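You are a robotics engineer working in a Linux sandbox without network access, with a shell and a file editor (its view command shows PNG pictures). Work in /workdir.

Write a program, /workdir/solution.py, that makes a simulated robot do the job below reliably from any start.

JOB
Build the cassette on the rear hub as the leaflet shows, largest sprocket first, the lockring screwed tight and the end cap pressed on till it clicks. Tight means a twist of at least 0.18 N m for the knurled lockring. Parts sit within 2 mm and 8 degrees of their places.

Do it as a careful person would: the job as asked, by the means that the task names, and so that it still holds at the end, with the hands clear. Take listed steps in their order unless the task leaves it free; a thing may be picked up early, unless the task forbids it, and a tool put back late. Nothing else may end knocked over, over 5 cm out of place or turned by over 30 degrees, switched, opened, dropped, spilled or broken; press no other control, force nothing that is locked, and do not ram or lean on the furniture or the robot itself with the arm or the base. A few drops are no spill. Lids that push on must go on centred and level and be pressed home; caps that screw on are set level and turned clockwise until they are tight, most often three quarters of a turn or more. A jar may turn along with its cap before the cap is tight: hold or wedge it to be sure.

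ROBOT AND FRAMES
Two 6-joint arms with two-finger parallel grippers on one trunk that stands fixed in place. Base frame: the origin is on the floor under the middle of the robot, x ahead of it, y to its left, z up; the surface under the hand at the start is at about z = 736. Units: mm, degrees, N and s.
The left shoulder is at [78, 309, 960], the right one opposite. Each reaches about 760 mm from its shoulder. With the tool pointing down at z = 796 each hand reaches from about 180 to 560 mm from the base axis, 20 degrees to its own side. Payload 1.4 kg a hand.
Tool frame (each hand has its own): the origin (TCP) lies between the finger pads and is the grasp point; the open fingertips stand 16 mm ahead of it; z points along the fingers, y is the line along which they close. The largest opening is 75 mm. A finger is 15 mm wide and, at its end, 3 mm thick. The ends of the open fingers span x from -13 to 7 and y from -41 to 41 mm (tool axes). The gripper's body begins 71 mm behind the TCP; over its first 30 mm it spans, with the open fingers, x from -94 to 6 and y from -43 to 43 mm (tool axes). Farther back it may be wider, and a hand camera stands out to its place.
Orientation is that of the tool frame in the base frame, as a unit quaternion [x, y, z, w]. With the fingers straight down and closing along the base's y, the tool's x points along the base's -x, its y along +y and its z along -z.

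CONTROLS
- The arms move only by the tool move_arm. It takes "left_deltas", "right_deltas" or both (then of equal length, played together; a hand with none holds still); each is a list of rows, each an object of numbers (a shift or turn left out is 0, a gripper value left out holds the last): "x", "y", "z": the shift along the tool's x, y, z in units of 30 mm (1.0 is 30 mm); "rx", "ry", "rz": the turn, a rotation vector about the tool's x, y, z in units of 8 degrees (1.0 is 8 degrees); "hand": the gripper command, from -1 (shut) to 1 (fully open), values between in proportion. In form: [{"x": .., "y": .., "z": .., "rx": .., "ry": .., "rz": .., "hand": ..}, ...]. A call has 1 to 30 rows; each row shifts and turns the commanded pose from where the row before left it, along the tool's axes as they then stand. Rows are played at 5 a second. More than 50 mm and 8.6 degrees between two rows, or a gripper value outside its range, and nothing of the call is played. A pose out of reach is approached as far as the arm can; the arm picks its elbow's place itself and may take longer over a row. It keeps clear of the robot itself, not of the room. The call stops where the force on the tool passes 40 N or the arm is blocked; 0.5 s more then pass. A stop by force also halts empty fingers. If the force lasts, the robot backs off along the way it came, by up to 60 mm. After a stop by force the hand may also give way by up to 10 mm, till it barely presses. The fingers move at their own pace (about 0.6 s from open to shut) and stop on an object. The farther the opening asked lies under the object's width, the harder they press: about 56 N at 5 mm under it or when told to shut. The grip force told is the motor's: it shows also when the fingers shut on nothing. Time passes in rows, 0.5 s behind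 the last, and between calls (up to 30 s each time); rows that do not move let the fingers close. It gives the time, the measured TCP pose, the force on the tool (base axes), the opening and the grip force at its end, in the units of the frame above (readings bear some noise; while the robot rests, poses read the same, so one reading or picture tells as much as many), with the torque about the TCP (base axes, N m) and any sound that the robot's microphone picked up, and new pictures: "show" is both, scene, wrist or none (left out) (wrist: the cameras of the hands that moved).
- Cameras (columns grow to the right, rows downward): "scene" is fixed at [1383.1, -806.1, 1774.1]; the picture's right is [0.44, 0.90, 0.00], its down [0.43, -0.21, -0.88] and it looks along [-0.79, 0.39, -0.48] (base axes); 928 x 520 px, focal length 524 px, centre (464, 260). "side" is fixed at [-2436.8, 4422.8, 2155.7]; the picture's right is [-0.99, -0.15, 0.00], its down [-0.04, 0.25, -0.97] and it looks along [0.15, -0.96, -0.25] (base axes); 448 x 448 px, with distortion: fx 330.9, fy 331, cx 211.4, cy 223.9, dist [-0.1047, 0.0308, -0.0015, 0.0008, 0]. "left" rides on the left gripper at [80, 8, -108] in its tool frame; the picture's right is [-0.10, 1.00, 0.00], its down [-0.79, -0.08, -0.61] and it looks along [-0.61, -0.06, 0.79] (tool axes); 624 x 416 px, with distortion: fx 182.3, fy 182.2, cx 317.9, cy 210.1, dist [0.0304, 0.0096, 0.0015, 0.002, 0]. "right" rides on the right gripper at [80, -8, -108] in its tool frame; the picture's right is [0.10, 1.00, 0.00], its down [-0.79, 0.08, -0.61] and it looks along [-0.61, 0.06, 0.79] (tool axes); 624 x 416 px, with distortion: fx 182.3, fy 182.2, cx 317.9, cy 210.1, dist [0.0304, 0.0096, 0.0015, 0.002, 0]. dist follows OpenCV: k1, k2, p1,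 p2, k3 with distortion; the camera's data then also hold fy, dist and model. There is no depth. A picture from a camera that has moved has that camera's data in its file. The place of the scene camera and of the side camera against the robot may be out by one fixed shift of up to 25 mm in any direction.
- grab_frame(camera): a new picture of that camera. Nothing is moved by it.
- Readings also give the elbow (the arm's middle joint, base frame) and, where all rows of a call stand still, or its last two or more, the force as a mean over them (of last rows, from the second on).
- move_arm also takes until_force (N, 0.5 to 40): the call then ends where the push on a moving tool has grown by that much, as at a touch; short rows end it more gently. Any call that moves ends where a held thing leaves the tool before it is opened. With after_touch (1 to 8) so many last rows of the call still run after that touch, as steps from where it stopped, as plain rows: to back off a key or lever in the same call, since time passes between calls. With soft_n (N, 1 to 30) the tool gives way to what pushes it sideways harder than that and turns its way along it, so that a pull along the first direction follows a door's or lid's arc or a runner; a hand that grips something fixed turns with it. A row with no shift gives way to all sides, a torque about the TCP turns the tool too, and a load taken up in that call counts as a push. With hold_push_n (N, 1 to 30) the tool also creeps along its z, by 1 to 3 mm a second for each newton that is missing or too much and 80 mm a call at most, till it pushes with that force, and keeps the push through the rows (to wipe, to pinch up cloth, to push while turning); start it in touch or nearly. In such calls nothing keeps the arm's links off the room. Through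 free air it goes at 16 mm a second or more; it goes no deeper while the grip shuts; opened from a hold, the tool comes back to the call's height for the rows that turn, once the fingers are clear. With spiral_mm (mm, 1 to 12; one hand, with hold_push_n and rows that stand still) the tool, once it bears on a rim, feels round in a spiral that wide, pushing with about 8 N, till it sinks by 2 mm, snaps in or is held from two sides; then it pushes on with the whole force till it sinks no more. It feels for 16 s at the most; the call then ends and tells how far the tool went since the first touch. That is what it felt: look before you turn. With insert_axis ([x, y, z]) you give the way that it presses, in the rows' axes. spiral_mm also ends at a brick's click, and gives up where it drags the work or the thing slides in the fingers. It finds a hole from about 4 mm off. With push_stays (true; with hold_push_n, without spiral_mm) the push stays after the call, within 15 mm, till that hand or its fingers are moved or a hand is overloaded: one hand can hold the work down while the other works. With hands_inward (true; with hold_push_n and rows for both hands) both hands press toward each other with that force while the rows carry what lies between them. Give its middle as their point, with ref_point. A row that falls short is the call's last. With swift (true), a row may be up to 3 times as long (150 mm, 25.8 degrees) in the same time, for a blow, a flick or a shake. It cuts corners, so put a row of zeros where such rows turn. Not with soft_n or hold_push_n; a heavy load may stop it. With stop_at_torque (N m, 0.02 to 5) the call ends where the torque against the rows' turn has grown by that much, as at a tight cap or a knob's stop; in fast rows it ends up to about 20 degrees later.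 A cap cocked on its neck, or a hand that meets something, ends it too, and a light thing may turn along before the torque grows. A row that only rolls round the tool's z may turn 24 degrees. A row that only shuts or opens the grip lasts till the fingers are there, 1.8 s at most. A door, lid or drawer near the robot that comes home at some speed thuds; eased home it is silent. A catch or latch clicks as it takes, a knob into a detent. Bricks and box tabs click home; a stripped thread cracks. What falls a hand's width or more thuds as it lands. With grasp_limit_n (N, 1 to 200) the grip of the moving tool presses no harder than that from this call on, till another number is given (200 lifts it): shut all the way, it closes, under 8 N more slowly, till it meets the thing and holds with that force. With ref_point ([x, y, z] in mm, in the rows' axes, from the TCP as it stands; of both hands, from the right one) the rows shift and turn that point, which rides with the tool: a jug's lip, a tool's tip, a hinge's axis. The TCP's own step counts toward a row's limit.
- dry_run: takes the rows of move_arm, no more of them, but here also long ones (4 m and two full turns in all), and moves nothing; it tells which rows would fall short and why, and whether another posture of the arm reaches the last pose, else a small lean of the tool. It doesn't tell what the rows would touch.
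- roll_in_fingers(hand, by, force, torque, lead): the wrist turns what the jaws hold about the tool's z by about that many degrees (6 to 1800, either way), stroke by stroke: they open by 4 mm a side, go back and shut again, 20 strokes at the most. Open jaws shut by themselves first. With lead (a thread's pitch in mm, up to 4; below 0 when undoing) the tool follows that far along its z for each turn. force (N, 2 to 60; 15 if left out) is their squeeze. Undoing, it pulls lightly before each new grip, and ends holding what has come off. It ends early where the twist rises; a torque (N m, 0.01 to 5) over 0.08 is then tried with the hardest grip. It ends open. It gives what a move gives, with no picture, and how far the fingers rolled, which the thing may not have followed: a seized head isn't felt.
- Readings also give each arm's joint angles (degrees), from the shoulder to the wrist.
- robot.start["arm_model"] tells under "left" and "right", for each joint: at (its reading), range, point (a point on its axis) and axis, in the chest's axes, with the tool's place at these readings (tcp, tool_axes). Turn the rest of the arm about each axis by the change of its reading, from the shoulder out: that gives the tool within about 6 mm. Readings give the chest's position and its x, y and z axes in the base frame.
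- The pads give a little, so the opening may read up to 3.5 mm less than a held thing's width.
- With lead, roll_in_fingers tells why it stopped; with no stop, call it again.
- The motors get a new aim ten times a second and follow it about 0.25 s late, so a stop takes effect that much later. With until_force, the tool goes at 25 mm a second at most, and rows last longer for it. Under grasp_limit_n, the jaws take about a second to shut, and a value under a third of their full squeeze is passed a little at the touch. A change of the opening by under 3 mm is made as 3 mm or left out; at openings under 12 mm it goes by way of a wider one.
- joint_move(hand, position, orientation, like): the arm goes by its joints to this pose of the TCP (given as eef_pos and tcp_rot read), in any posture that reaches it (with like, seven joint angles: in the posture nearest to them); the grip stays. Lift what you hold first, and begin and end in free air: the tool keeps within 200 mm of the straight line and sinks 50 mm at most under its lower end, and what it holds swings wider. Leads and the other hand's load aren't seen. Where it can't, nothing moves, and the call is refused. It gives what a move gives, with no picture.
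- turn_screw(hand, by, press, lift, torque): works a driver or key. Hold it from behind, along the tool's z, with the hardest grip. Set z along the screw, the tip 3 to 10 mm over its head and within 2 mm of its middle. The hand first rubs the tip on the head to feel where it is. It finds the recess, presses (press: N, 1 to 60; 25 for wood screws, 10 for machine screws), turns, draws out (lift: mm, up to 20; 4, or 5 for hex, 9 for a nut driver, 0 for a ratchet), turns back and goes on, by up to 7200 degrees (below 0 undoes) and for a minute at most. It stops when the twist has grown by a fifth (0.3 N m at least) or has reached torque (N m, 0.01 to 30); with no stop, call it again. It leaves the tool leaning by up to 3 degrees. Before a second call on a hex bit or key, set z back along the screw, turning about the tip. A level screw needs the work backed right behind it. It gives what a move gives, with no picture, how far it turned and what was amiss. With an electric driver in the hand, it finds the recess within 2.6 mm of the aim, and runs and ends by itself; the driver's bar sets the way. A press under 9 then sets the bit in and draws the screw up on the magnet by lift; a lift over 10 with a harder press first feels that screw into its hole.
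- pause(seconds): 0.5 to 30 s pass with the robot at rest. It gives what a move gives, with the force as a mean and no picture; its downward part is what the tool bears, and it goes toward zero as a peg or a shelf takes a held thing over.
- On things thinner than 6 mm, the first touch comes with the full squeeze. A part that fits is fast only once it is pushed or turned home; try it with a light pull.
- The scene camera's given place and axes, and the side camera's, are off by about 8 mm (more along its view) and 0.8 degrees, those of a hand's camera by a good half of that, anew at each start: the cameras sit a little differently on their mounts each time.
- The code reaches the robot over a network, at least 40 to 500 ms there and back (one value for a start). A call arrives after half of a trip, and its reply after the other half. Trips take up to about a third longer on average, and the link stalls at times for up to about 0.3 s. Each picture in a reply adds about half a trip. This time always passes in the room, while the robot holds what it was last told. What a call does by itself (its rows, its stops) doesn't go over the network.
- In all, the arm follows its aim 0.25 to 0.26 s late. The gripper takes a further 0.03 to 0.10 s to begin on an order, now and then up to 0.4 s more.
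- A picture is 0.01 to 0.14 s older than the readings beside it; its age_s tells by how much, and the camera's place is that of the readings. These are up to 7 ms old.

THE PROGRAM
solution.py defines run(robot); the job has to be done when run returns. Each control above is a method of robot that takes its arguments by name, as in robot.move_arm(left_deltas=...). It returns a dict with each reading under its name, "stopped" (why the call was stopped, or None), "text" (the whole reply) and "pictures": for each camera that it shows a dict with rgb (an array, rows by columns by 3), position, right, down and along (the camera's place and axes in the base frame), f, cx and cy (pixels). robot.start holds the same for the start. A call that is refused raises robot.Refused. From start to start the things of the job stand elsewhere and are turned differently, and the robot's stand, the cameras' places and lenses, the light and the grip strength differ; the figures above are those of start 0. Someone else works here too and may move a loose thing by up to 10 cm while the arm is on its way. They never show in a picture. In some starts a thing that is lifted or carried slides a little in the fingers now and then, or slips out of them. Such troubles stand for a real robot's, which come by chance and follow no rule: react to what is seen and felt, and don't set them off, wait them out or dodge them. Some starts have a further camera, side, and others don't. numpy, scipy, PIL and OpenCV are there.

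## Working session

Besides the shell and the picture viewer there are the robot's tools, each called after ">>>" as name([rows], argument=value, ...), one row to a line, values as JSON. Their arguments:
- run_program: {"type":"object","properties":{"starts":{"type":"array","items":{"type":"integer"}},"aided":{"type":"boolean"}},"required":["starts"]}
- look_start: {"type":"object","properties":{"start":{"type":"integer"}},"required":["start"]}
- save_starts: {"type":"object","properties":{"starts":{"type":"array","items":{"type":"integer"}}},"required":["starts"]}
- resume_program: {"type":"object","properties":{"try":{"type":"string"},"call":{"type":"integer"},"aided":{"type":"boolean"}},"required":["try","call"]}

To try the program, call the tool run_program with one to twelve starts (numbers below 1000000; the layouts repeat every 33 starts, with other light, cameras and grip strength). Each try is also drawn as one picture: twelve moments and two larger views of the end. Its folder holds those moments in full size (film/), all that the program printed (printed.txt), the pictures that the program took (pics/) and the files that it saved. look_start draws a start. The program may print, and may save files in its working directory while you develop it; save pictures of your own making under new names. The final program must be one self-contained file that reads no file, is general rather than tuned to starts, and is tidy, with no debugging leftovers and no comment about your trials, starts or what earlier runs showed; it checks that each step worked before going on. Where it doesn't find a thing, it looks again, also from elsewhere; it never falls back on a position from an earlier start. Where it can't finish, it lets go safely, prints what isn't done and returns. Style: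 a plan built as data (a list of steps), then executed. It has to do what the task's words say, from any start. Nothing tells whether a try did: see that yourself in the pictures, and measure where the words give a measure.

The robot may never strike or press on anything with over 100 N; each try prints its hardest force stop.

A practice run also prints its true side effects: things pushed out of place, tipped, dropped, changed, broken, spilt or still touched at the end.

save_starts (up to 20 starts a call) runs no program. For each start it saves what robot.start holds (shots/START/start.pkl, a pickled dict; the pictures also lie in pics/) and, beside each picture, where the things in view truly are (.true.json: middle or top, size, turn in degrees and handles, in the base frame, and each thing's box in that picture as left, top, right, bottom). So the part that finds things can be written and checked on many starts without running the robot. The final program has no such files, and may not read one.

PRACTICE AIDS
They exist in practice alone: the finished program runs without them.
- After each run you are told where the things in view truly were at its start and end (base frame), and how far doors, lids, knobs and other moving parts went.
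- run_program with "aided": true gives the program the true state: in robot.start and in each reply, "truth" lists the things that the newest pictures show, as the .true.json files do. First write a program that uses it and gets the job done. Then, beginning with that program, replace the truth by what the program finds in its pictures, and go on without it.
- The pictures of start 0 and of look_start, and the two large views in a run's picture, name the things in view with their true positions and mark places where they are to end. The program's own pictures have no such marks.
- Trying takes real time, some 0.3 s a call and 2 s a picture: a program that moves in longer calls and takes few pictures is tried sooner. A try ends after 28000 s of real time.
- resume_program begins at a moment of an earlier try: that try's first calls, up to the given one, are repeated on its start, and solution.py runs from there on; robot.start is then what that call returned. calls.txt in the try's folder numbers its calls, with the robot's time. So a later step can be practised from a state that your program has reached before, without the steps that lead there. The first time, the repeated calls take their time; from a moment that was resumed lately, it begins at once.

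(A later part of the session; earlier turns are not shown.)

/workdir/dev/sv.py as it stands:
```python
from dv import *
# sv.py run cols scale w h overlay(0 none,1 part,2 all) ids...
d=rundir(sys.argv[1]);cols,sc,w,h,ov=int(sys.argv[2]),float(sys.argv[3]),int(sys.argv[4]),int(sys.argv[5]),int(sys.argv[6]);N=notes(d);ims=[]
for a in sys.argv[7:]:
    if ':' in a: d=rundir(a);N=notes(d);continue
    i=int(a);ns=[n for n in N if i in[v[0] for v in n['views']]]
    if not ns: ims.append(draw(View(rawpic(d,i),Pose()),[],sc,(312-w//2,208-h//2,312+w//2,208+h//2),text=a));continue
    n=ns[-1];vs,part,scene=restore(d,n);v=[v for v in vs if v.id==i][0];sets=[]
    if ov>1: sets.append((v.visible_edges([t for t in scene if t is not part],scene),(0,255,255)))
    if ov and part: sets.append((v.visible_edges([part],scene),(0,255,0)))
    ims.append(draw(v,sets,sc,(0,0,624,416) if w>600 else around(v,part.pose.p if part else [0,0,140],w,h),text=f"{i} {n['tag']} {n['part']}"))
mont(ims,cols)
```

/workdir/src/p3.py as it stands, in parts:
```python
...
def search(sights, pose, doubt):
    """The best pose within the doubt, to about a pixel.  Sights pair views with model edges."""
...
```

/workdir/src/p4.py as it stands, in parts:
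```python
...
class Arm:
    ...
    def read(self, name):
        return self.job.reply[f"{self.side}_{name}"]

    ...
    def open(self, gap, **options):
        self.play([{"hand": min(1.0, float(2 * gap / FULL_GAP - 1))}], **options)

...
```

```bash
cd /workdir/runs; d=$(ls -d 0* | tail -1); echo $d; grep -v '^look' $d/log.txt | cut -c1-220 | awk '/^stroke/{m=1} m' | grep -v '^   c.*g[0-9.]*/[0-9]*  *$'
```

```text
013_start1
stroke 0 None (-0.22,-0.06,0.08) ((eleven,(493.00,30.00,902.00),144.00,0),(knurle,(493.00,30.00,909.00),-33.00,0))
held lockring (#18,#19) 0.70 0.70 [1.0 0.0 146.1 0.2 -0.0] -0.00 slip [0.3 -0.1 -0.1 0.1 0.1 -0.0]
stroke 1 None (-0.32,-0.03,0.07) ((eleven,(493.00,30.00,902.00),145.00,0),(knurle,(493.00,30.00,908.00),-111.00,0))
held lockring (#21,#22) 0.75 0.74 [0.9 -0.0 145.8 -0.0 0.5] -0.00 slip [-0.8 -0.1 -0.4 0.1 0.1 -0.1]
stroke 2 None (-0.03,-0.01,0.06) ((eleven,(493.00,30.00,902.00),145.00,0),(knurle,(493.00,30.00,908.00),170.00,0))
held lockring (#24,#25) 0.74 0.74 [0.7 -0.0 145.7 0.2 0.7] -0.00 slip [-0.7 0.1 0.5 -0.1 0.1 0.0]
stroke 3 None (-0.01,-0.16,0.06) ((eleven,(493.00,30.00,902.00),145.00,0),(knurle,(493.00,30.00,908.00),91.00,0))
held lockring (#27,#28) 0.74 0.73 [1.1 -0.1 145.3 0.5 0.2] -0.00 slip [0.0 -0.2 -0.3 0.0 0.1 -0.0]
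stroke 4 None (-0.35,0.12,0.06) ((eleven,(493.00,30.00,902.00),146.00,0),(knurle,(493.00,30.00,908.00),13.00,0))
held lockring (#30,#31) 0.77 0.76 [0.9 -0.2 144.9 0.5 0.7] -0.00 slip [-1.6 -0.1 -0.2 -0.0 0.1 0.0]
stroke 5 None (-0.12,0.08,0.12) ((eleven,(493.00,30.00,903.00),143.00,0),(knurle,(493.00,30.00,907.00),-65.00,0))
held lockring (#33,#34) 0.73 0.73 [1.1 -0.4 144.6 0.4 0.3] -0.00 slip [0.0 -0.3 0.4 -0.0 0.1 0.0]
stroke 6 None (0.12,-0.12,0.08) ((eleven,(493.00,30.00,903.00),144.00,0),(knurle,(493.00,30.00,907.00),-144.00,0))
held lockring (#36,#37) 0.67 0.67 [1.3 -0.4 144.4 0.4 -0.0] -0.00 slip [0.8 -0.3 0.6 0.1 0.0 -0.0]
stroke 7 None (-0.06,-0.06,0.07) ((eleven,(495.00,28.00,904.00),110.00,1),(knurle,(493.00,30.00,907.00),141.00,0))
held lockring (#39,#40) 0.68 0.71 [1.4 0.2 144.3 0.5 0.4] -0.00 slip [-0.2 3.1 -0.9 0.1 -0.0 -0.1]
stroke 8 None (-0.01,0.03,0.06) ((eleven,(494.00,27.00,904.00),37.00,1),(knurle,(493.00,30.00,907.00),142.00,0))
held lockring (#42,#43) 0.69 0.69 [1.4 -0.2 144.2 0.3 0.3] -0.00 slip [-0.4 1.4 -0.4 0.1 0.0 -0.1]
stroke 9 None (0.01,0.07,0.07) ((eleven,(496.00,29.00,904.00),-23.00,1),(knurle,(493.00,30.00,907.00),141.00,0))
held lockring (#45,#46) 0.69 0.70 [0.9 -0.2 144.3 0.4 0.1] -0.00 slip [0.5 -0.2 1.0 -0.0 0.1 0.0]
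stroke 10 None (0.03,-0.05,0.17) ((eleven,(492.00,33.00,904.00),-10.00,0),(knurle,(493.00,30.00,907.00),61.00,0))
   c1080 t904 r 16r {'stop_at_torque': 0.3} p[491.0 27.8 925.3] F[-5.5 -3.5 -2.1] M[0.0, -0.14, -0.13] g37.2/52 stopped in row 3 (right hand): the torque grew by the amount asked; the commanded pose is now the measured o
held lockring (#48,#49) 0.64 0.64 [-0.3 -0.6 145.6 0.3 -0.0] -0.00 slip [0.1 0.0 1.0 0.0 0.1 -0.0]
stroke 11 stopped in row 3 (right hand): the torque grew by the amount asked; the commanded pose is now the measured one (0.00,-0.14,-0.13) ((eleven,(492.00,33.00,904.00),-10.00,0),(knurle,(493.00,30.00,907.00),55.00,0))
more -45.48 (0.05,0.12,0.20) ((eleven,(492.00,33.00,904.00),-10.00,0),(knurle,(493.00,30.00,907.00),55.00,0))
more -47.18 (0.05,-0.02,0.21) ((eleven,(492.00,33.00,904.00),-10.00,0),(knurle,(493.00,30.00,907.00),54.00,0))
more -49.13 (-0.02,-0.07,0.22) ((eleven,(492.00,33.00,904.00),-10.00,0),(knurle,(493.00,30.00,907.00),52.00,0))
more -51.02 (0.05,-0.09,0.20) ((eleven,(492.00,33.00,904.00),-10.00,0),(knurle,(493.00,30.00,907.00),51.00,0))
more -52.81 (0.00,0.02,0.20) ((eleven,(492.00,33.00,904.00),-10.00,0),(knurle,(493.00,30.00,907.00),49.00,0))
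more -53.98 (0.00,-0.04,0.31) ((eleven,(492.00,33.00,904.00),-10.00,0),(knurle,(493.00,30.00,907.00),49.00,0))
more -56.30 (-0.05,0.00,0.29) ((eleven,(492.00,33.00,904.00),-10.00,0),(knurle,(493.00,30.00,907.00),47.00,0))
more -58.52 (-0.03,0.02,0.22) ((eleven,(492.00,33.00,904.00),-10.00,0),(knurle,(493.00,30.00,907.00),44.00,0))
more -60.63 (-0.02,0.01,0.22) ((eleven,(492.00,33.00,904.00),-10.00,0),(knurle,(493.00,30.00,907.00),43.00,0))
more -62.56 (-0.05,0.02,0.24) ((eleven,(492.00,33.00,904.00),-10.00,0),(knurle,(493.00,30.00,907.00),41.00,0))
more -64.70 (0.04,0.01,0.33) ((eleven,(492.00,33.00,904.00),-10.00,0),(knurle,(493.00,30.00,907.00),39.00,0))
more -66.62 (0.00,0.06,0.30) ((eleven,(492.00,33.00,904.00),-10.00,0),(knurle,(493.00,30.00,907.00),37.00,0))
more -68.71 (0.20,0.04,0.23) ((eleven,(492.00,33.00,904.00),-10.00,0),(knurle,(493.00,30.00,907.00),35.00,0))
more -71.08 (0.07,0.21,0.25) ((eleven,(492.00,33.00,904.00),-10.00,0),(knurle,(493.00,30.00,907.00),33.00,0))
seated lockring (#64,#65) 0.74 [  0.3    0.25 145.19   0.8   -1.1  -45.24] ((eleven,(492.00,33.00,904.00),-10.00,0),(knurle,(493.00,30.00,907.00),33.00,0))
grasp end cap right tilt 30 headings 30.00 43.14
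onpost end cap (#66) 0.75 [-0.2 -0.6 0.0 0.0 0.0 0.0]
closed 19.80 20.80 52.20 [0.6 -0.1 0.5 -0.1 0.1 -0.1]
watch 224.34 (50,240,42,10)
held end cap (#70,#71) 0.77 0.77 [-2.0 0.0 188.3 -0.4 -0.1] 0.00 slip [-0.7 -0.4 0.0 0.0 0.1 -0.0]
held end cap (#72,#73) 0.76 0.76 [-1.7 1.5 163.1 -0.7 0.1] 0.00 slip [-0.3 0.1 0.6 0.0 0.0 -0.0]
held end cap (#74,#75) 0.75 0.76 [-0.8 -1.2 162.8 -0.1 0.3] 0.00 slip [-0.1 0.1 0.1 0.0 -0.0 -0.0]
held end cap (#76,#77) 0.75 0.76 [-0.0 -1.0 162.6 -0.3 0.5] 0.00 slip [0.1 -0.0 -0.2 0.0 0.1 -0.0]
held end cap (#78,#79) 0.77 0.78 [0.9 -0.9 166.0 -0.0 -0.2] 0.00 slip [-0.0 -0.1 -0.0 0.1 0.0 -0.0]
held end cap (#80,#81) 0.70 0.75 [0.3 -0.6 161.4 -3.7 -1.4] 0.00 slip [0.3 -0.3 -0.2 3.3 1.6 -1.9]
held end cap (#82,#83) 0.76 0.77 [0.0 -0.1 159.4 0.0 -0.2] 0.00 slip [-0.1 -0.1 0.0 -0.0 -0.1 0.0]
held end cap (#84,#85) 0.76 0.77 [0.0 0.0 159.1 0.0 -0.2] 0.00 slip [-0.1 0.1 0.1 -0.0 -0.0 0.0]
press None (-5.50,-2.80,-1.00) ((axle e,(493.00,30.00,925.00),7.00,5))
held end cap (#86,#87) 0.63 0.71 [0.8 0.4 155.2 5.5 -7.8] 0.00 slip [-0.5 -0.3 0.9 0.9 -9.4 -0.7]
press None (4.90,3.30,4.00) ((axle e,(493.00,30.00,922.00),8.00,5))
held end cap (#88,#89) 0.72 0.73 [0.8 0.4 154.6 3.3 -5.1] 0.00 slip [0.1 -0.0 0.3 0.0 -0.0 -0.0]
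press None (3.60,3.20,6.40) ((axle e,(493.00,30.00,922.00),8.00,4))
held end cap (#90,#91) 0.72 0.72 [0.7 0.4 154.6 2.0 -3.6] 0.00 slip [-0.2 -0.0 0.1 0.1 -0.1 -0.0]
press None (-6.10,-4.40,2.30) ((axle e,(493.00,30.00,922.00),8.00,5))
held end cap (#92,#93) 0.74 0.73 [0.5 0.1 154.4 1.4 -2.1] 0.00 slip [0.0 -0.0 -0.1 -0.0 -0.0 0.0]
press None (-6.70,-5.30,5.70) ((axle e,(493.00,30.00,922.00),8.00,7))
held end cap (#94,#95) 0.74 0.74 [0.5 0.1 154.4 1.3 -1.3] 0.00 slip [-0.1 -0.0 -0.0 0.0 0.0 -0.0]
press None (-6.70,-5.40,8.00) ((axle e,(493.00,30.00,922.00),8.00,7))
held end cap (#96,#97) 0.75 0.76 [0.6 -0.1 154.4 0.9 -0.8] 0.00 slip [-0.1 -0.1 -0.3 0.0 0.0 -0.0]
press None (-2.00,-0.80,11.90) ((axle e,(493.00,30.00,921.00),8.00,7))
held end cap (#98,#99) 0.73 0.75 [0.6 -0.3 154.0 0.5 -0.4] 0.00 slip [-0.0 -0.2 -0.2 0.1 0.0 -0.0]
press None (-4.40,-4.30,12.60) ((axle e,(493.00,30.00,921.00),7.00,7))
held end cap (#100,#101) 0.78 0.79 [0.6 -0.1 153.7 0.7 -0.7] 0.00 slip [-0.1 -0.0 0.0 0.0 -0.0 -0.0]
press None (-3.60,-2.40,19.00) ((axle e,(493.00,30.00,921.00),7.00,6))
held end cap (#102,#103) 0.75 0.77 [0.6 -0.2 153.9 0.5 -0.4] 0.00 slip [0.1 -0.1 -0.1 0.1 0.0 -0.0]
press None (-5.80,-5.30,16.30) ((axle e,(493.00,30.00,921.00),7.00,6))
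held end cap (#104,#105) 0.78 0.78 [0.6 -0.3 153.8 0.6 -0.6] 0.00 slip [0.0 -0.0 0.0 0.0 -0.0 -0.0]
press None (-4.60,-3.90,21.00) ((axle e,(493.00,30.00,921.00),7.00,6))
held end cap (#106,#107) 0.76 0.77 [0.6 -0.2 153.8 0.6 -0.5] 0.00 slip [-0.0 0.0 0.1 0.0 0.0 -0.0]
press None (-6.40,-4.80,22.90) ((axle e,(493.00,30.00,921.00),7.00,6))
   c1214 t988 r 1r  p[490.3 30.8 930.1] F[-3.6 -3.0 18.3] M[-0.31, -0.15, -0.1] g30.4/0  right hand out of reach, approached as far as the arm can: row 1 (row 1: the arm can't take that pose from this posture; short by 2
seated end cap (#108,#109) 0.72 [  0.9    1.11 156.51   2.47  -0.21 -77.02] ((knurle,(493.00,30.00,907.00),33.00,0),(axle e,(492.00,30.00,924.00),-5.00,7))
```

```bash
cd /workdir/runs; for d in 013_start1 011_start1; do echo $d; for i in 0 10 20 30 40 50 60 70 80 90 100 109 150 200 250; do [ -f $d/raw/$i.pkl ] && echo -n "$i:$(date -r $d/raw/$i.pkl +%T) "; done; echo; done; grep 'stop_at_torque' 013_start1/log.txt | cut -c1-130; tail -4 013_start1/log.txt | cut -c1-450; cd ../dev; python sv.py 13 5 5 70 60 1 30 31 36 37 43 66 70 71 80 81 86 87 106 107 109
```

```text
013_start1
0:23:19:04 10:23:20:03 20:23:24:56 30:23:30:55 40:23:36:24 50:23:42:24 60:23:44:57 70:23:46:25 80:23:47:10 90:23:48:53 100:23:50:20 109:23:51:44 
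011_start1
0:22:37:54 10:22:38:20 20:22:38:50 30:22:39:30 40:22:40:02 50:22:40:36 60:22:41:04 70:22:41:56 80:22:42:33 90:22:43:20 100:22:43:59 109:22:44:46 150:22:47:58 200:22:52:10 250:22:56:15 
   c947 t748 r 16r {'stop_at_torque': 0.3} p[490.1 31.2 926.8] F[-4.8 -5.5 -1.0] M[-0.22, -0.06, 0.08] g37.2/52  
   c962 t765 r 16r {'stop_at_torque': 0.3} p[492.1 30.1 925.5] F[-5.0 -3.5 -0.3] M[-0.32, -0.03, 0.07] g37.2/52  
   c974 t778 r 16r {'stop_at_torque': 0.3} p[490.7 31.2 925.2] F[-4.1 -2.9 -1.4] M[-0.03, -0.01, 0.06] g37.2/52  
   c986 t792 r 16r {'stop_at_torque': 0.3} p[490.8 30.2 924.8] F[-8.4 -6.6 0.3] M[-0.01, -0.16, 0.06] g37.6/51  
   c998 t807 r 16r {'stop_at_torque': 0.3} p[491.9 30.1 925.3] F[-1.5 -0.8 0.4] M[-0.35, 0.12, 0.06] g37.2/52  
   c1011 t822 r 16r {'stop_at_torque': 0.3} p[490.6 30.9 924.3] F[-1.4 -1.5 -0.5] M[-0.12, 0.08, 0.12] g37.2/52  
   c1022 t835 r 16r {'stop_at_torque': 0.3} p[492.3 30.2 924.4] F[-7.2 -4.6 0.0] M[0.12, -0.12, 0.08] g37.6/52  
   c1033 t849 r 16r {'stop_at_torque': 0.3} p[492.2 30.3 924.5] F[-5.3 -4.9 -0.4] M[-0.06, -0.06, 0.07] g37.2/51  
   c1043 t862 r 16r {'stop_at_torque': 0.3} p[490.8 29.7 922.8] F[-5.5 -6.1 1.2] M[-0.01, 0.03, 0.06] g46.0/52  
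   c1056 t877 r 16r {'stop_at_torque': 0.3} p[491.4 29.9 923.5] F[4.9 3.3 5.9] M[0.01, 0.07, 0.07] g46.0/52  
   c1066 t890 r 16r {'stop_at_torque': 0.3} p[491.9 29.9 924.1] F[-6.8 -5.7 2.9] M[0.03, -0.05, 0.17] g37.2/51  
   c1080 t904 r 16r {'stop_at_torque': 0.3} p[491.0 27.8 925.3] F[-5.5 -3.5 -2.1] M[0.0, -0.14, -0.13] g37.2/52 stopped in row 3 (
   c1214 t988 r 1r  p[490.3 30.8 930.1] F[-3.6 -3.0 18.3] M[-0.31, -0.15, -0.1] g30.4/0  right hand out of reach, approached as far as the arm can: row 1 (row 1: the arm can't take that pose from this posture; short by 24.0 mm and 0.0 degrees)
look right #108 0.54 [-0.8 -0.2 -1.8 -0.1 0.2 -0.0]
look left #109 0.61 [0.0 0.2 -0.1 -0.0 -0.0 0.0]
seated end cap (#108,#109) 0.72 [  0.9    1.11 156.51   2.47  -0.21 -77.02] ((knurle,(493.00,30.00,907.00),33.00,0),(axle e,(492.00,30.00,924.00),-5.00,7))
```

View /workdir/v/a.png

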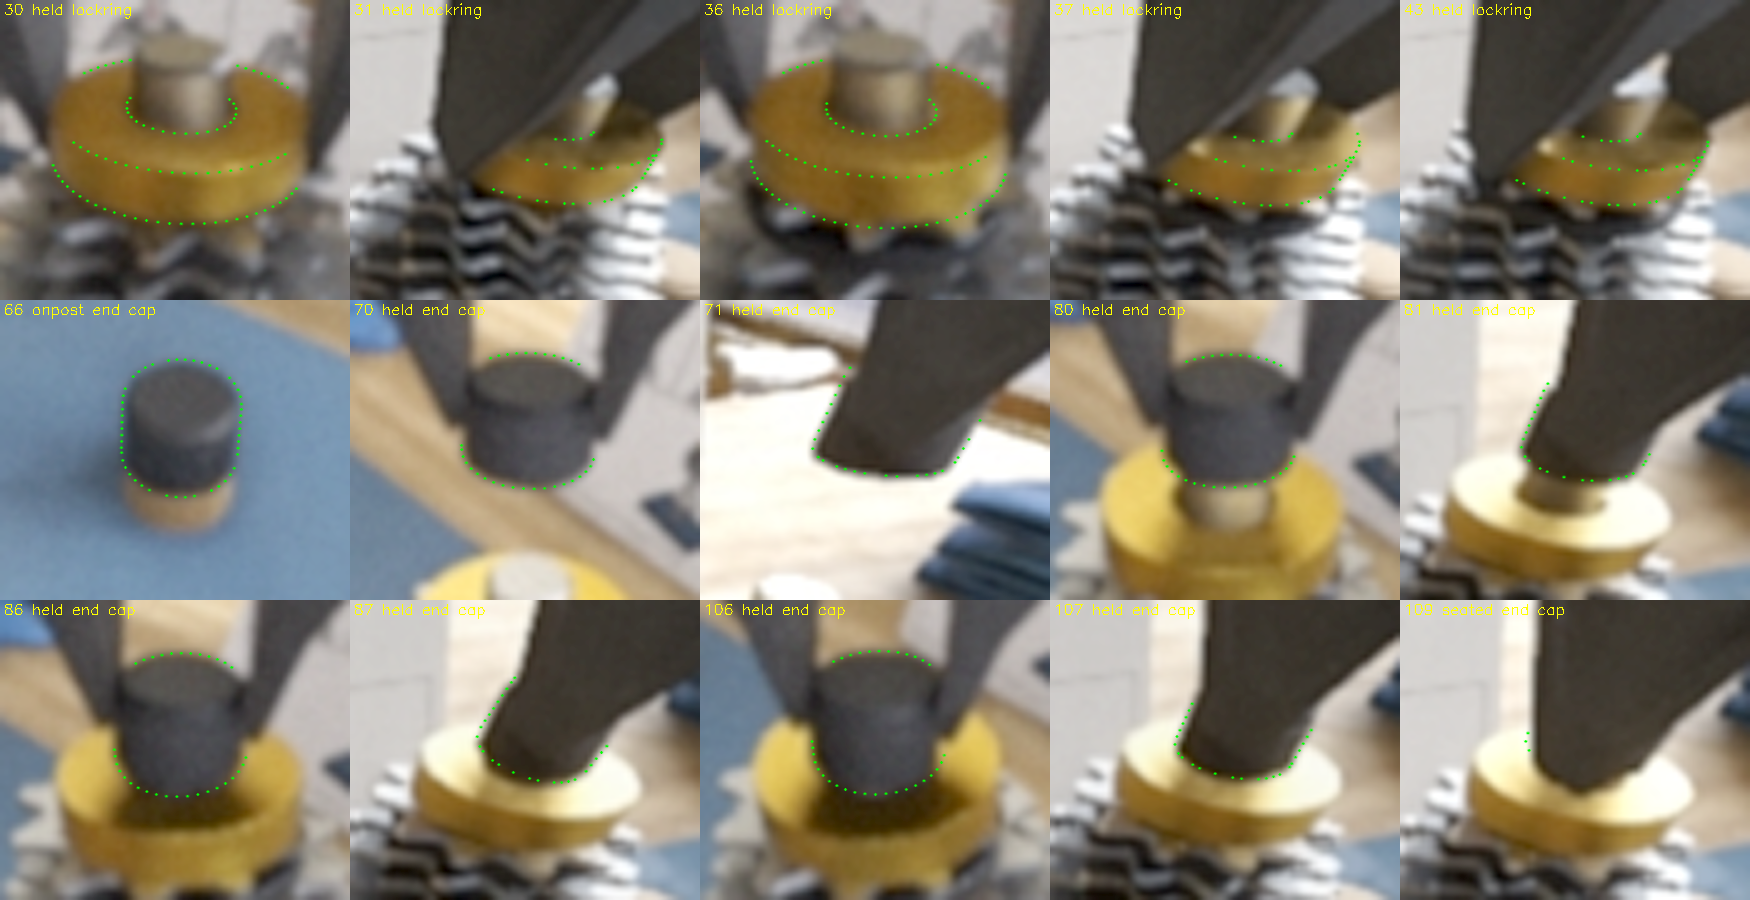

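```bash
cd /workdir/dev; cat > st.py <<'E'
import sys,re,glob,numpy as np
for d in sorted(sum((glob.glob('/workdir/runs/%03d_*'%int(a)) for a in sys.argv[1:]),[])):
    L=open(d+'/log.txt').read().split('\n');steps=[];big=[];t=0
    for l in L:
        m=re.match(r'   c\d+ t(\d+)',l)
        if m: t=int(m[1])
        if l.startswith('=='): steps.append([t,0,0])
        if l.startswith('held'):
            steps[-1][1]+=1;s=np.array(re.search(r'slip \[(.*?)\]',l)[1].split(),float)
            if np.linalg.norm(s[:3])>2 or np.linalg.norm(s[3:])>2.5: big.append(l[5:130])
        if l.startswith('wiggle') or ' 25r ' in l: steps[-1][2]+=1
    sup=[float(l.split()[3]) for l in L if l.startswith('look')]
    T=[s[0] for s in steps]+[t]
    print(d[14:],'t',t,'minlook',min(sup),' '.join('%d/%d/%d'%(b-s[0],s[1],s[2]) for s,b in zip(steps,T[1:])))
    for l in big[:4]: print('     ',l)
    for l in [l for l in L if l.startswith('!!') or 'LOST' in l or (l.startswith('   c') and not re.search(r'g[0-9.]*/\d+ *$',l) and 'torque grew' not in l)][:6]: print('    >',re.sub(r' p\[.*?\]','',l.strip())[:200])
E
python st.py 11; cat ../src/p5.py | sed -n '/def fetch/,/def thread/p'
```

```text
011_start1 t 698 minlook 0.55 44/6/0 57/6/0 37/4/0 57/6/0 58/8/0 46/6/0 40/4/0 36/5/0 59/7/0 54/7/0 52/6/0 39/4/0 46/6/0 66/6/0 0/0/0 0/0/0
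      sprocket 15 (#108,#109) 0.56 0.67 [2.9 -1.6 143.0 1.2 2.2] 0.06 slip [0.2 0.1 0.0 -0.1 3.6 -0.2]
      sprocket 15 (#110,#111) 0.64 0.70 [-0.5 0.0 140.4 1.9 2.9] 0.35 slip [0.1 -0.1 -0.2 -0.3 3.1 -0.1]
      sprocket 13 (#168,#169) 0.64 0.63 [-4.4 -4.0 185.2 0.1 -0.1] 0.39 slip [1.6 -0.5 -1.5 0.1 0.2 0.1]
      thin spacer 6 (#225,#226) 0.59 0.63 [0.7 -0.7 143.5 1.9 -3.1] 0.00 slip [0.3 0.2 0.7 0.5 -3.8 -0.3]
011_start12 t 772 minlook 0.56 57/6/0 53/5/0 47/5/0 69/8/0 42/5/0 52/5/0 108/13/0 45/4/0 41/4/0 40/4/0 56/4/0 49/5/0 57/6/0 45/3/0 0/0/0 0/0/0
      thin spacer 1 (#43,#44) 0.65 0.71 [1.0 0.9 183.4 -0.3 -0.0] 0.00 slip [-2.2 -1.0 0.7 0.1 -0.0 -0.1]
      thin spacer 3 (#118,#119) 0.66 0.72 [-1.7 -3.2 139.5 -0.5 1.0] -0.00 slip [2.2 -0.9 -3.1 -0.2 1.0 0.2]
      thin spacer 3 (#124,#125) 0.67 0.72 [3.2 3.7 148.4 1.0 -2.0] -0.00 slip [-1.8 0.4 2.7 0.3 -1.4 -0.2]
      thin spacer 3 (#134,#135) 0.63 0.69 [-1.1 -0.4 134.5 -0.9 2.7] -0.00 slip [1.0 0.5 -0.3 -0.8 2.4 0.7]
011_start2 t 666 minlook 0.6 80/9/0 43/6/0 38/5/0 38/5/0 38/4/0 42/5/0 36/4/0 51/5/0 60/7/0 37/4/0 44/4/0 57/6/0 64/7/0 30/3/0 0/0/0 0/0/0
      thick spacer (#14,#15) 0.53 0.62 [-0.1 1.0 145.0 2.4 -4.3] 0.00 slip [-0.3 -0.1 0.6 0.8 -4.7 -0.5]
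      sprocket 17 (#35,#36) 0.70 0.70 [8.2 0.8 181.3 1.1 -0.8] 0.68 slip [-0.2 2.0 0.1 -0.1 -0.0 0.0]
      thin spacer 3 (#113,#114) 0.61 0.67 [0.6 0.2 148.2 2.1 -2.4] 0.00 slip [-0.1 -0.1 0.0 -0.0 -2.9 0.0]
      thin spacer 4 (#143,#144) 0.73 0.73 [3.0 -2.8 185.4 0.2 -0.3] 0.00 slip [-1.3 1.4 -0.7 0.0 0.1 -0.0]
011_start3 t 702 minlook 0.61 59/7/0 48/4/0 42/5/0 39/4/0 51/7/0 35/4/0 61/7/0 53/6/0 48/6/0 40/4/0 67/7/0 44/4/0 59/6/0 47/5/0 0/0/0 0/0/0
      thick spacer (#9,#10) 0.55 0.59 [-2.4 -3.7 175.3 -1.6 1.5] 0.00 slip [0.7 -0.7 -3.1 -0.2 1.0 0.1]
      thick spacer (#11,#12) 0.60 0.69 [3.9 5.5 149.3 3.3 -2.1] 0.00 slip [-2.6 -0.0 4.2 -0.5 -2.3 0.3]
      thick spacer (#13,#14) 0.63 0.67 [-0.2 -2.1 143.4 -3.3 -1.2] 0.00 slip [1.1 0.4 -1.1 2.6 0.6 -1.4]
      thin spacer 2 (#71,#72) 0.71 0.76 [4.3 -1.1 182.1 0.5 -0.2] 0.00 slip [-2.6 -0.6 2.4 -0.3 -0.5 0.2]
    def fetch(self, part, depth):
        """Pick a part up and hold it over the axle."""
        arm, grip, width, yaw = self.plan_grasp(part, depth)
        arm.move(self.rest(arm), (part.pose @ grip.inverse()).raised(45), gap=width + 10)
        view = self.look(arm)
        found = fit_part([view], part, part.pose, spread((1, 1, 0), (0, 0, 2 * bool(part.teeth))), self.scene)
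        moved_by = found.pose - part.pose
        part.pose = found.pose
        note("onpost", part, [view], found.support, moved_by)
        pick = part.pose @ grip.inverse()
        above = pick.raised(depth + 6)
        arm.move(above, step=15)
        self.look(arm)
        arm.settle(above, (0.7, 0.7, 1.5))
        arm.lower(above, above.p[2] - pick.p[2], step=4)
        for _ in range(4):
            arm.settle(pick, 0.6)
            self.look(arm)
            if np.linalg.norm(pick.p - arm.hand.p) < 0.4 + depth / 10:
                break
        arm.open(0)
        note("closed", arm.gap, width, arm.read("grip_force"), arm.hand - pick)
        grip = arm.hand.inverse() @ part.pose
        arm.move(pick.raised(8), pick.raised(45))
        over = Pose((AXLE_TOP + 20) * UP, turn(yaw * UP)) @ grip.inverse()
        self.watch(self.other(arm), [over, over.raised(-35), over.raised(-70)], width + 10)
        arm.move(self.rest(arm), over)
        return Grasp(arm, grip, width, yaw)

    def thread(self, part, grasp, mouth, release):
```

```bash
cd /workdir/dev; python sv.py 11:3 6 4 76 60 1 9 10 11 12 71 72 11:12 43 44 118 119 124 125 11:2 14 15 113 114 143 144
```

```text
(no output)
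```

View /workdir/v/a.png

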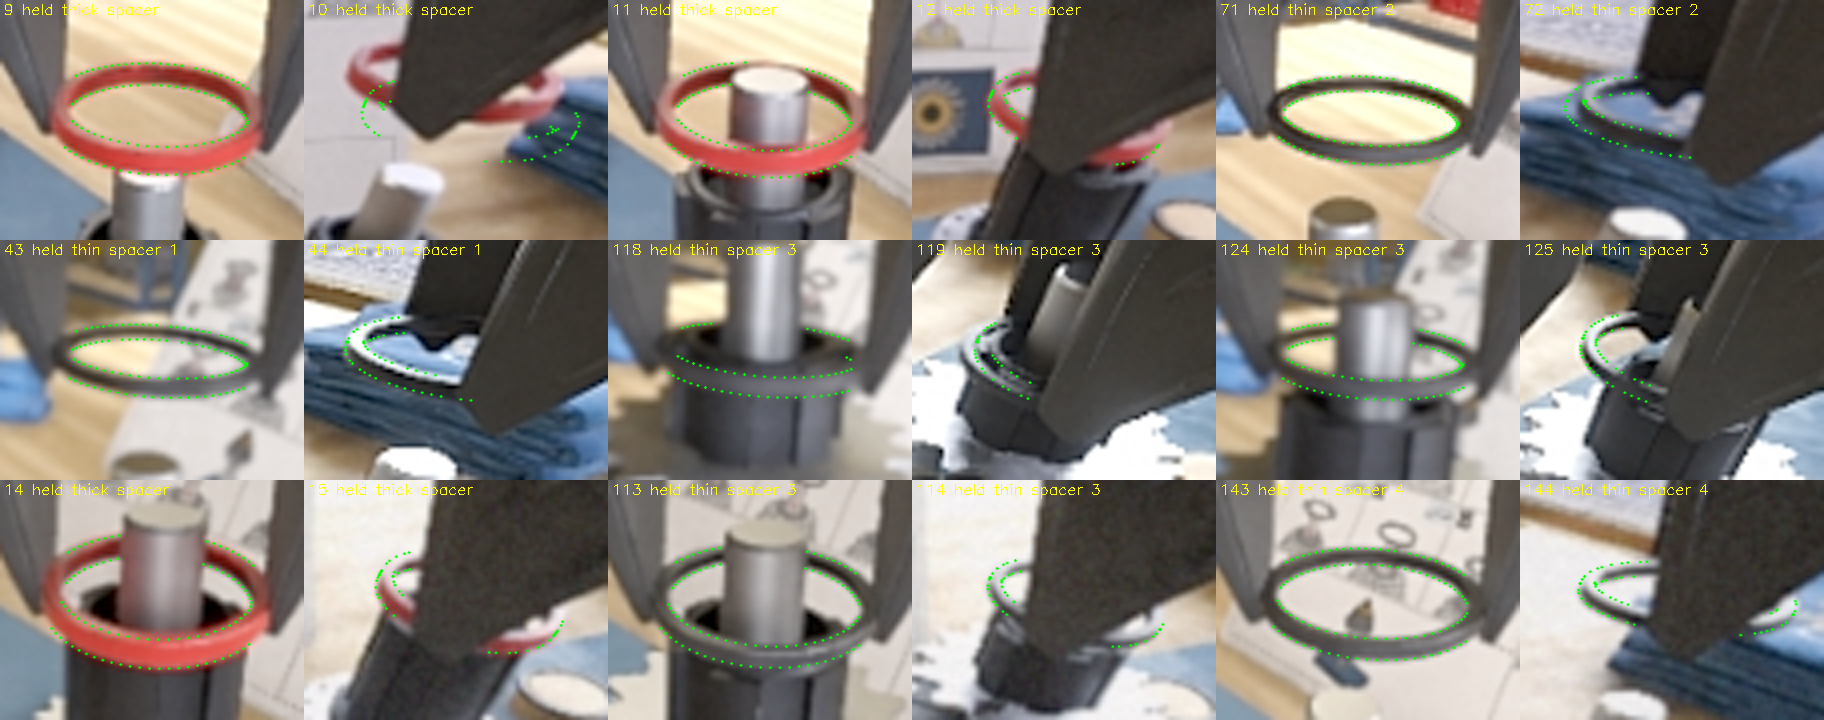

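```bash
cd /workdir/dev; grep '^look\|^held\|^closed' ../runs/011_start3/log.txt | sed -n 1,18p | cut -c1-140; grep '^look\|^held\|^closed' ../runs/011_start3/log.txt | grep -B4 -A6 '#71,' | cut -c1-140; python sv.py 11:3 2 1.5 624 416 2 9 10 11:12 118 119
```

```text
look left #4 0.71 [-4.3 -0.1 -1.0 0.2 -0.2 -0.0]
look right #5 0.69 [13.6 -7.2 -1.4 -2.3 0.2 -0.1]
look right #6 0.70 [1.4 -0.0 -0.6 -0.2 -0.0 0.0]
look right #7 0.69 [0.9 -1.3 0.6 0.0 -0.0 -0.2]
look right #8 0.69 [0.1 -0.7 0.1 0.0 -0.1 0.0]
closed 39.60 41.00 56.20 [1.8 -0.0 0.9 0.0 -0.1 -0.0]
look right #9 0.74 [-5.5 -2.2 -14.4 -1.8 1.4 -0.1]
look left #10 0.73 [-0.1 0.2 1.2 0.2 0.1 0.1]
held thick spacer (#9,#10) 0.55 0.59 [-2.4 -3.7 175.3 -1.6 1.5] 0.00 slip [0.7 -0.7 -3.1 -0.2 1.0 0.1]
look right #11 0.63 [1.6 2.8 7.9 1.5 -1.1 0.1]
look left #12 0.74 [-0.1 0.0 -0.1 0.0 -0.1 -0.0]
held thick spacer (#11,#12) 0.60 0.69 [3.9 5.5 149.3 3.3 -2.1] 0.00 slip [-2.6 -0.0 4.2 -0.5 -2.3 0.3]
look right #13 0.73 [2.3 -0.2 0.4 -0.2 -0.1 0.1]
look left #14 0.74 [-0.0 0.0 0.0 -0.0 -0.0 -0.0]
held thick spacer (#13,#14) 0.63 0.67 [-0.2 -2.1 143.4 -3.3 -1.2] 0.00 slip [1.1 0.4 -1.1 2.6 0.6 -1.4]
look right #15 0.74 [-1.3 1.3 0.2 -0.1 0.0 0.2]
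look left #16 0.74 [0.0 0.0 -0.0 -0.0 -0.0 0.0]
held thick spacer (#15,#16) 0.63 0.64 [-2.2 1.2 145.1 -0.1 -0.1] 0.00 slip [0.1 0.1 -0.2 -0.0 -0.1 0.0]
look right #70 0.68 [0.2 -0.2 0.2 -0.1 -0.1 -0.0]
closed 39.60 41.00 55.70 [0.9 -0.5 0.6 -0.1 -0.2 -0.1]
look right #71 0.72 [1.4 -2.2 -2.5 -0.6 0.2 -0.4]
look left #72 0.72 [0.2 0.4 1.3 -0.4 -0.1 0.2]
held thin spacer 2 (#71,#72) 0.71 0.76 [4.3 -1.1 182.1 0.5 -0.2] 0.00 slip [-2.6 -0.6 2.4 -0.3 -0.5 0.2]
look right #73 0.72 [-0.0 -0.2 -0.2 -0.0 0.2 0.0]
look left #74 0.71 [-0.1 -0.0 -0.1 0.0 -0.0 -0.0]
held thin spacer 2 (#73,#74) 0.70 0.72 [-1.2 -1.3 145.8 -0.1 -0.1] 0.00 slip [0.7 0.1 -1.0 0.1 -0.1 -0.0]
look right #75 0.71 [-0.2 0.5 0.1 0.0 -0.1 0.1]
look left #76 0.71 [0.1 -0.1 -0.0 0.0 0.0 -0.0]
held thin spacer 2 (#75,#76) 0.73 0.73 [-0.8 -0.1 146.3 0.0 -0.1] 0.00 slip [0.4 -0.1 -0.7 0.1 -0.1 -0.1]
```

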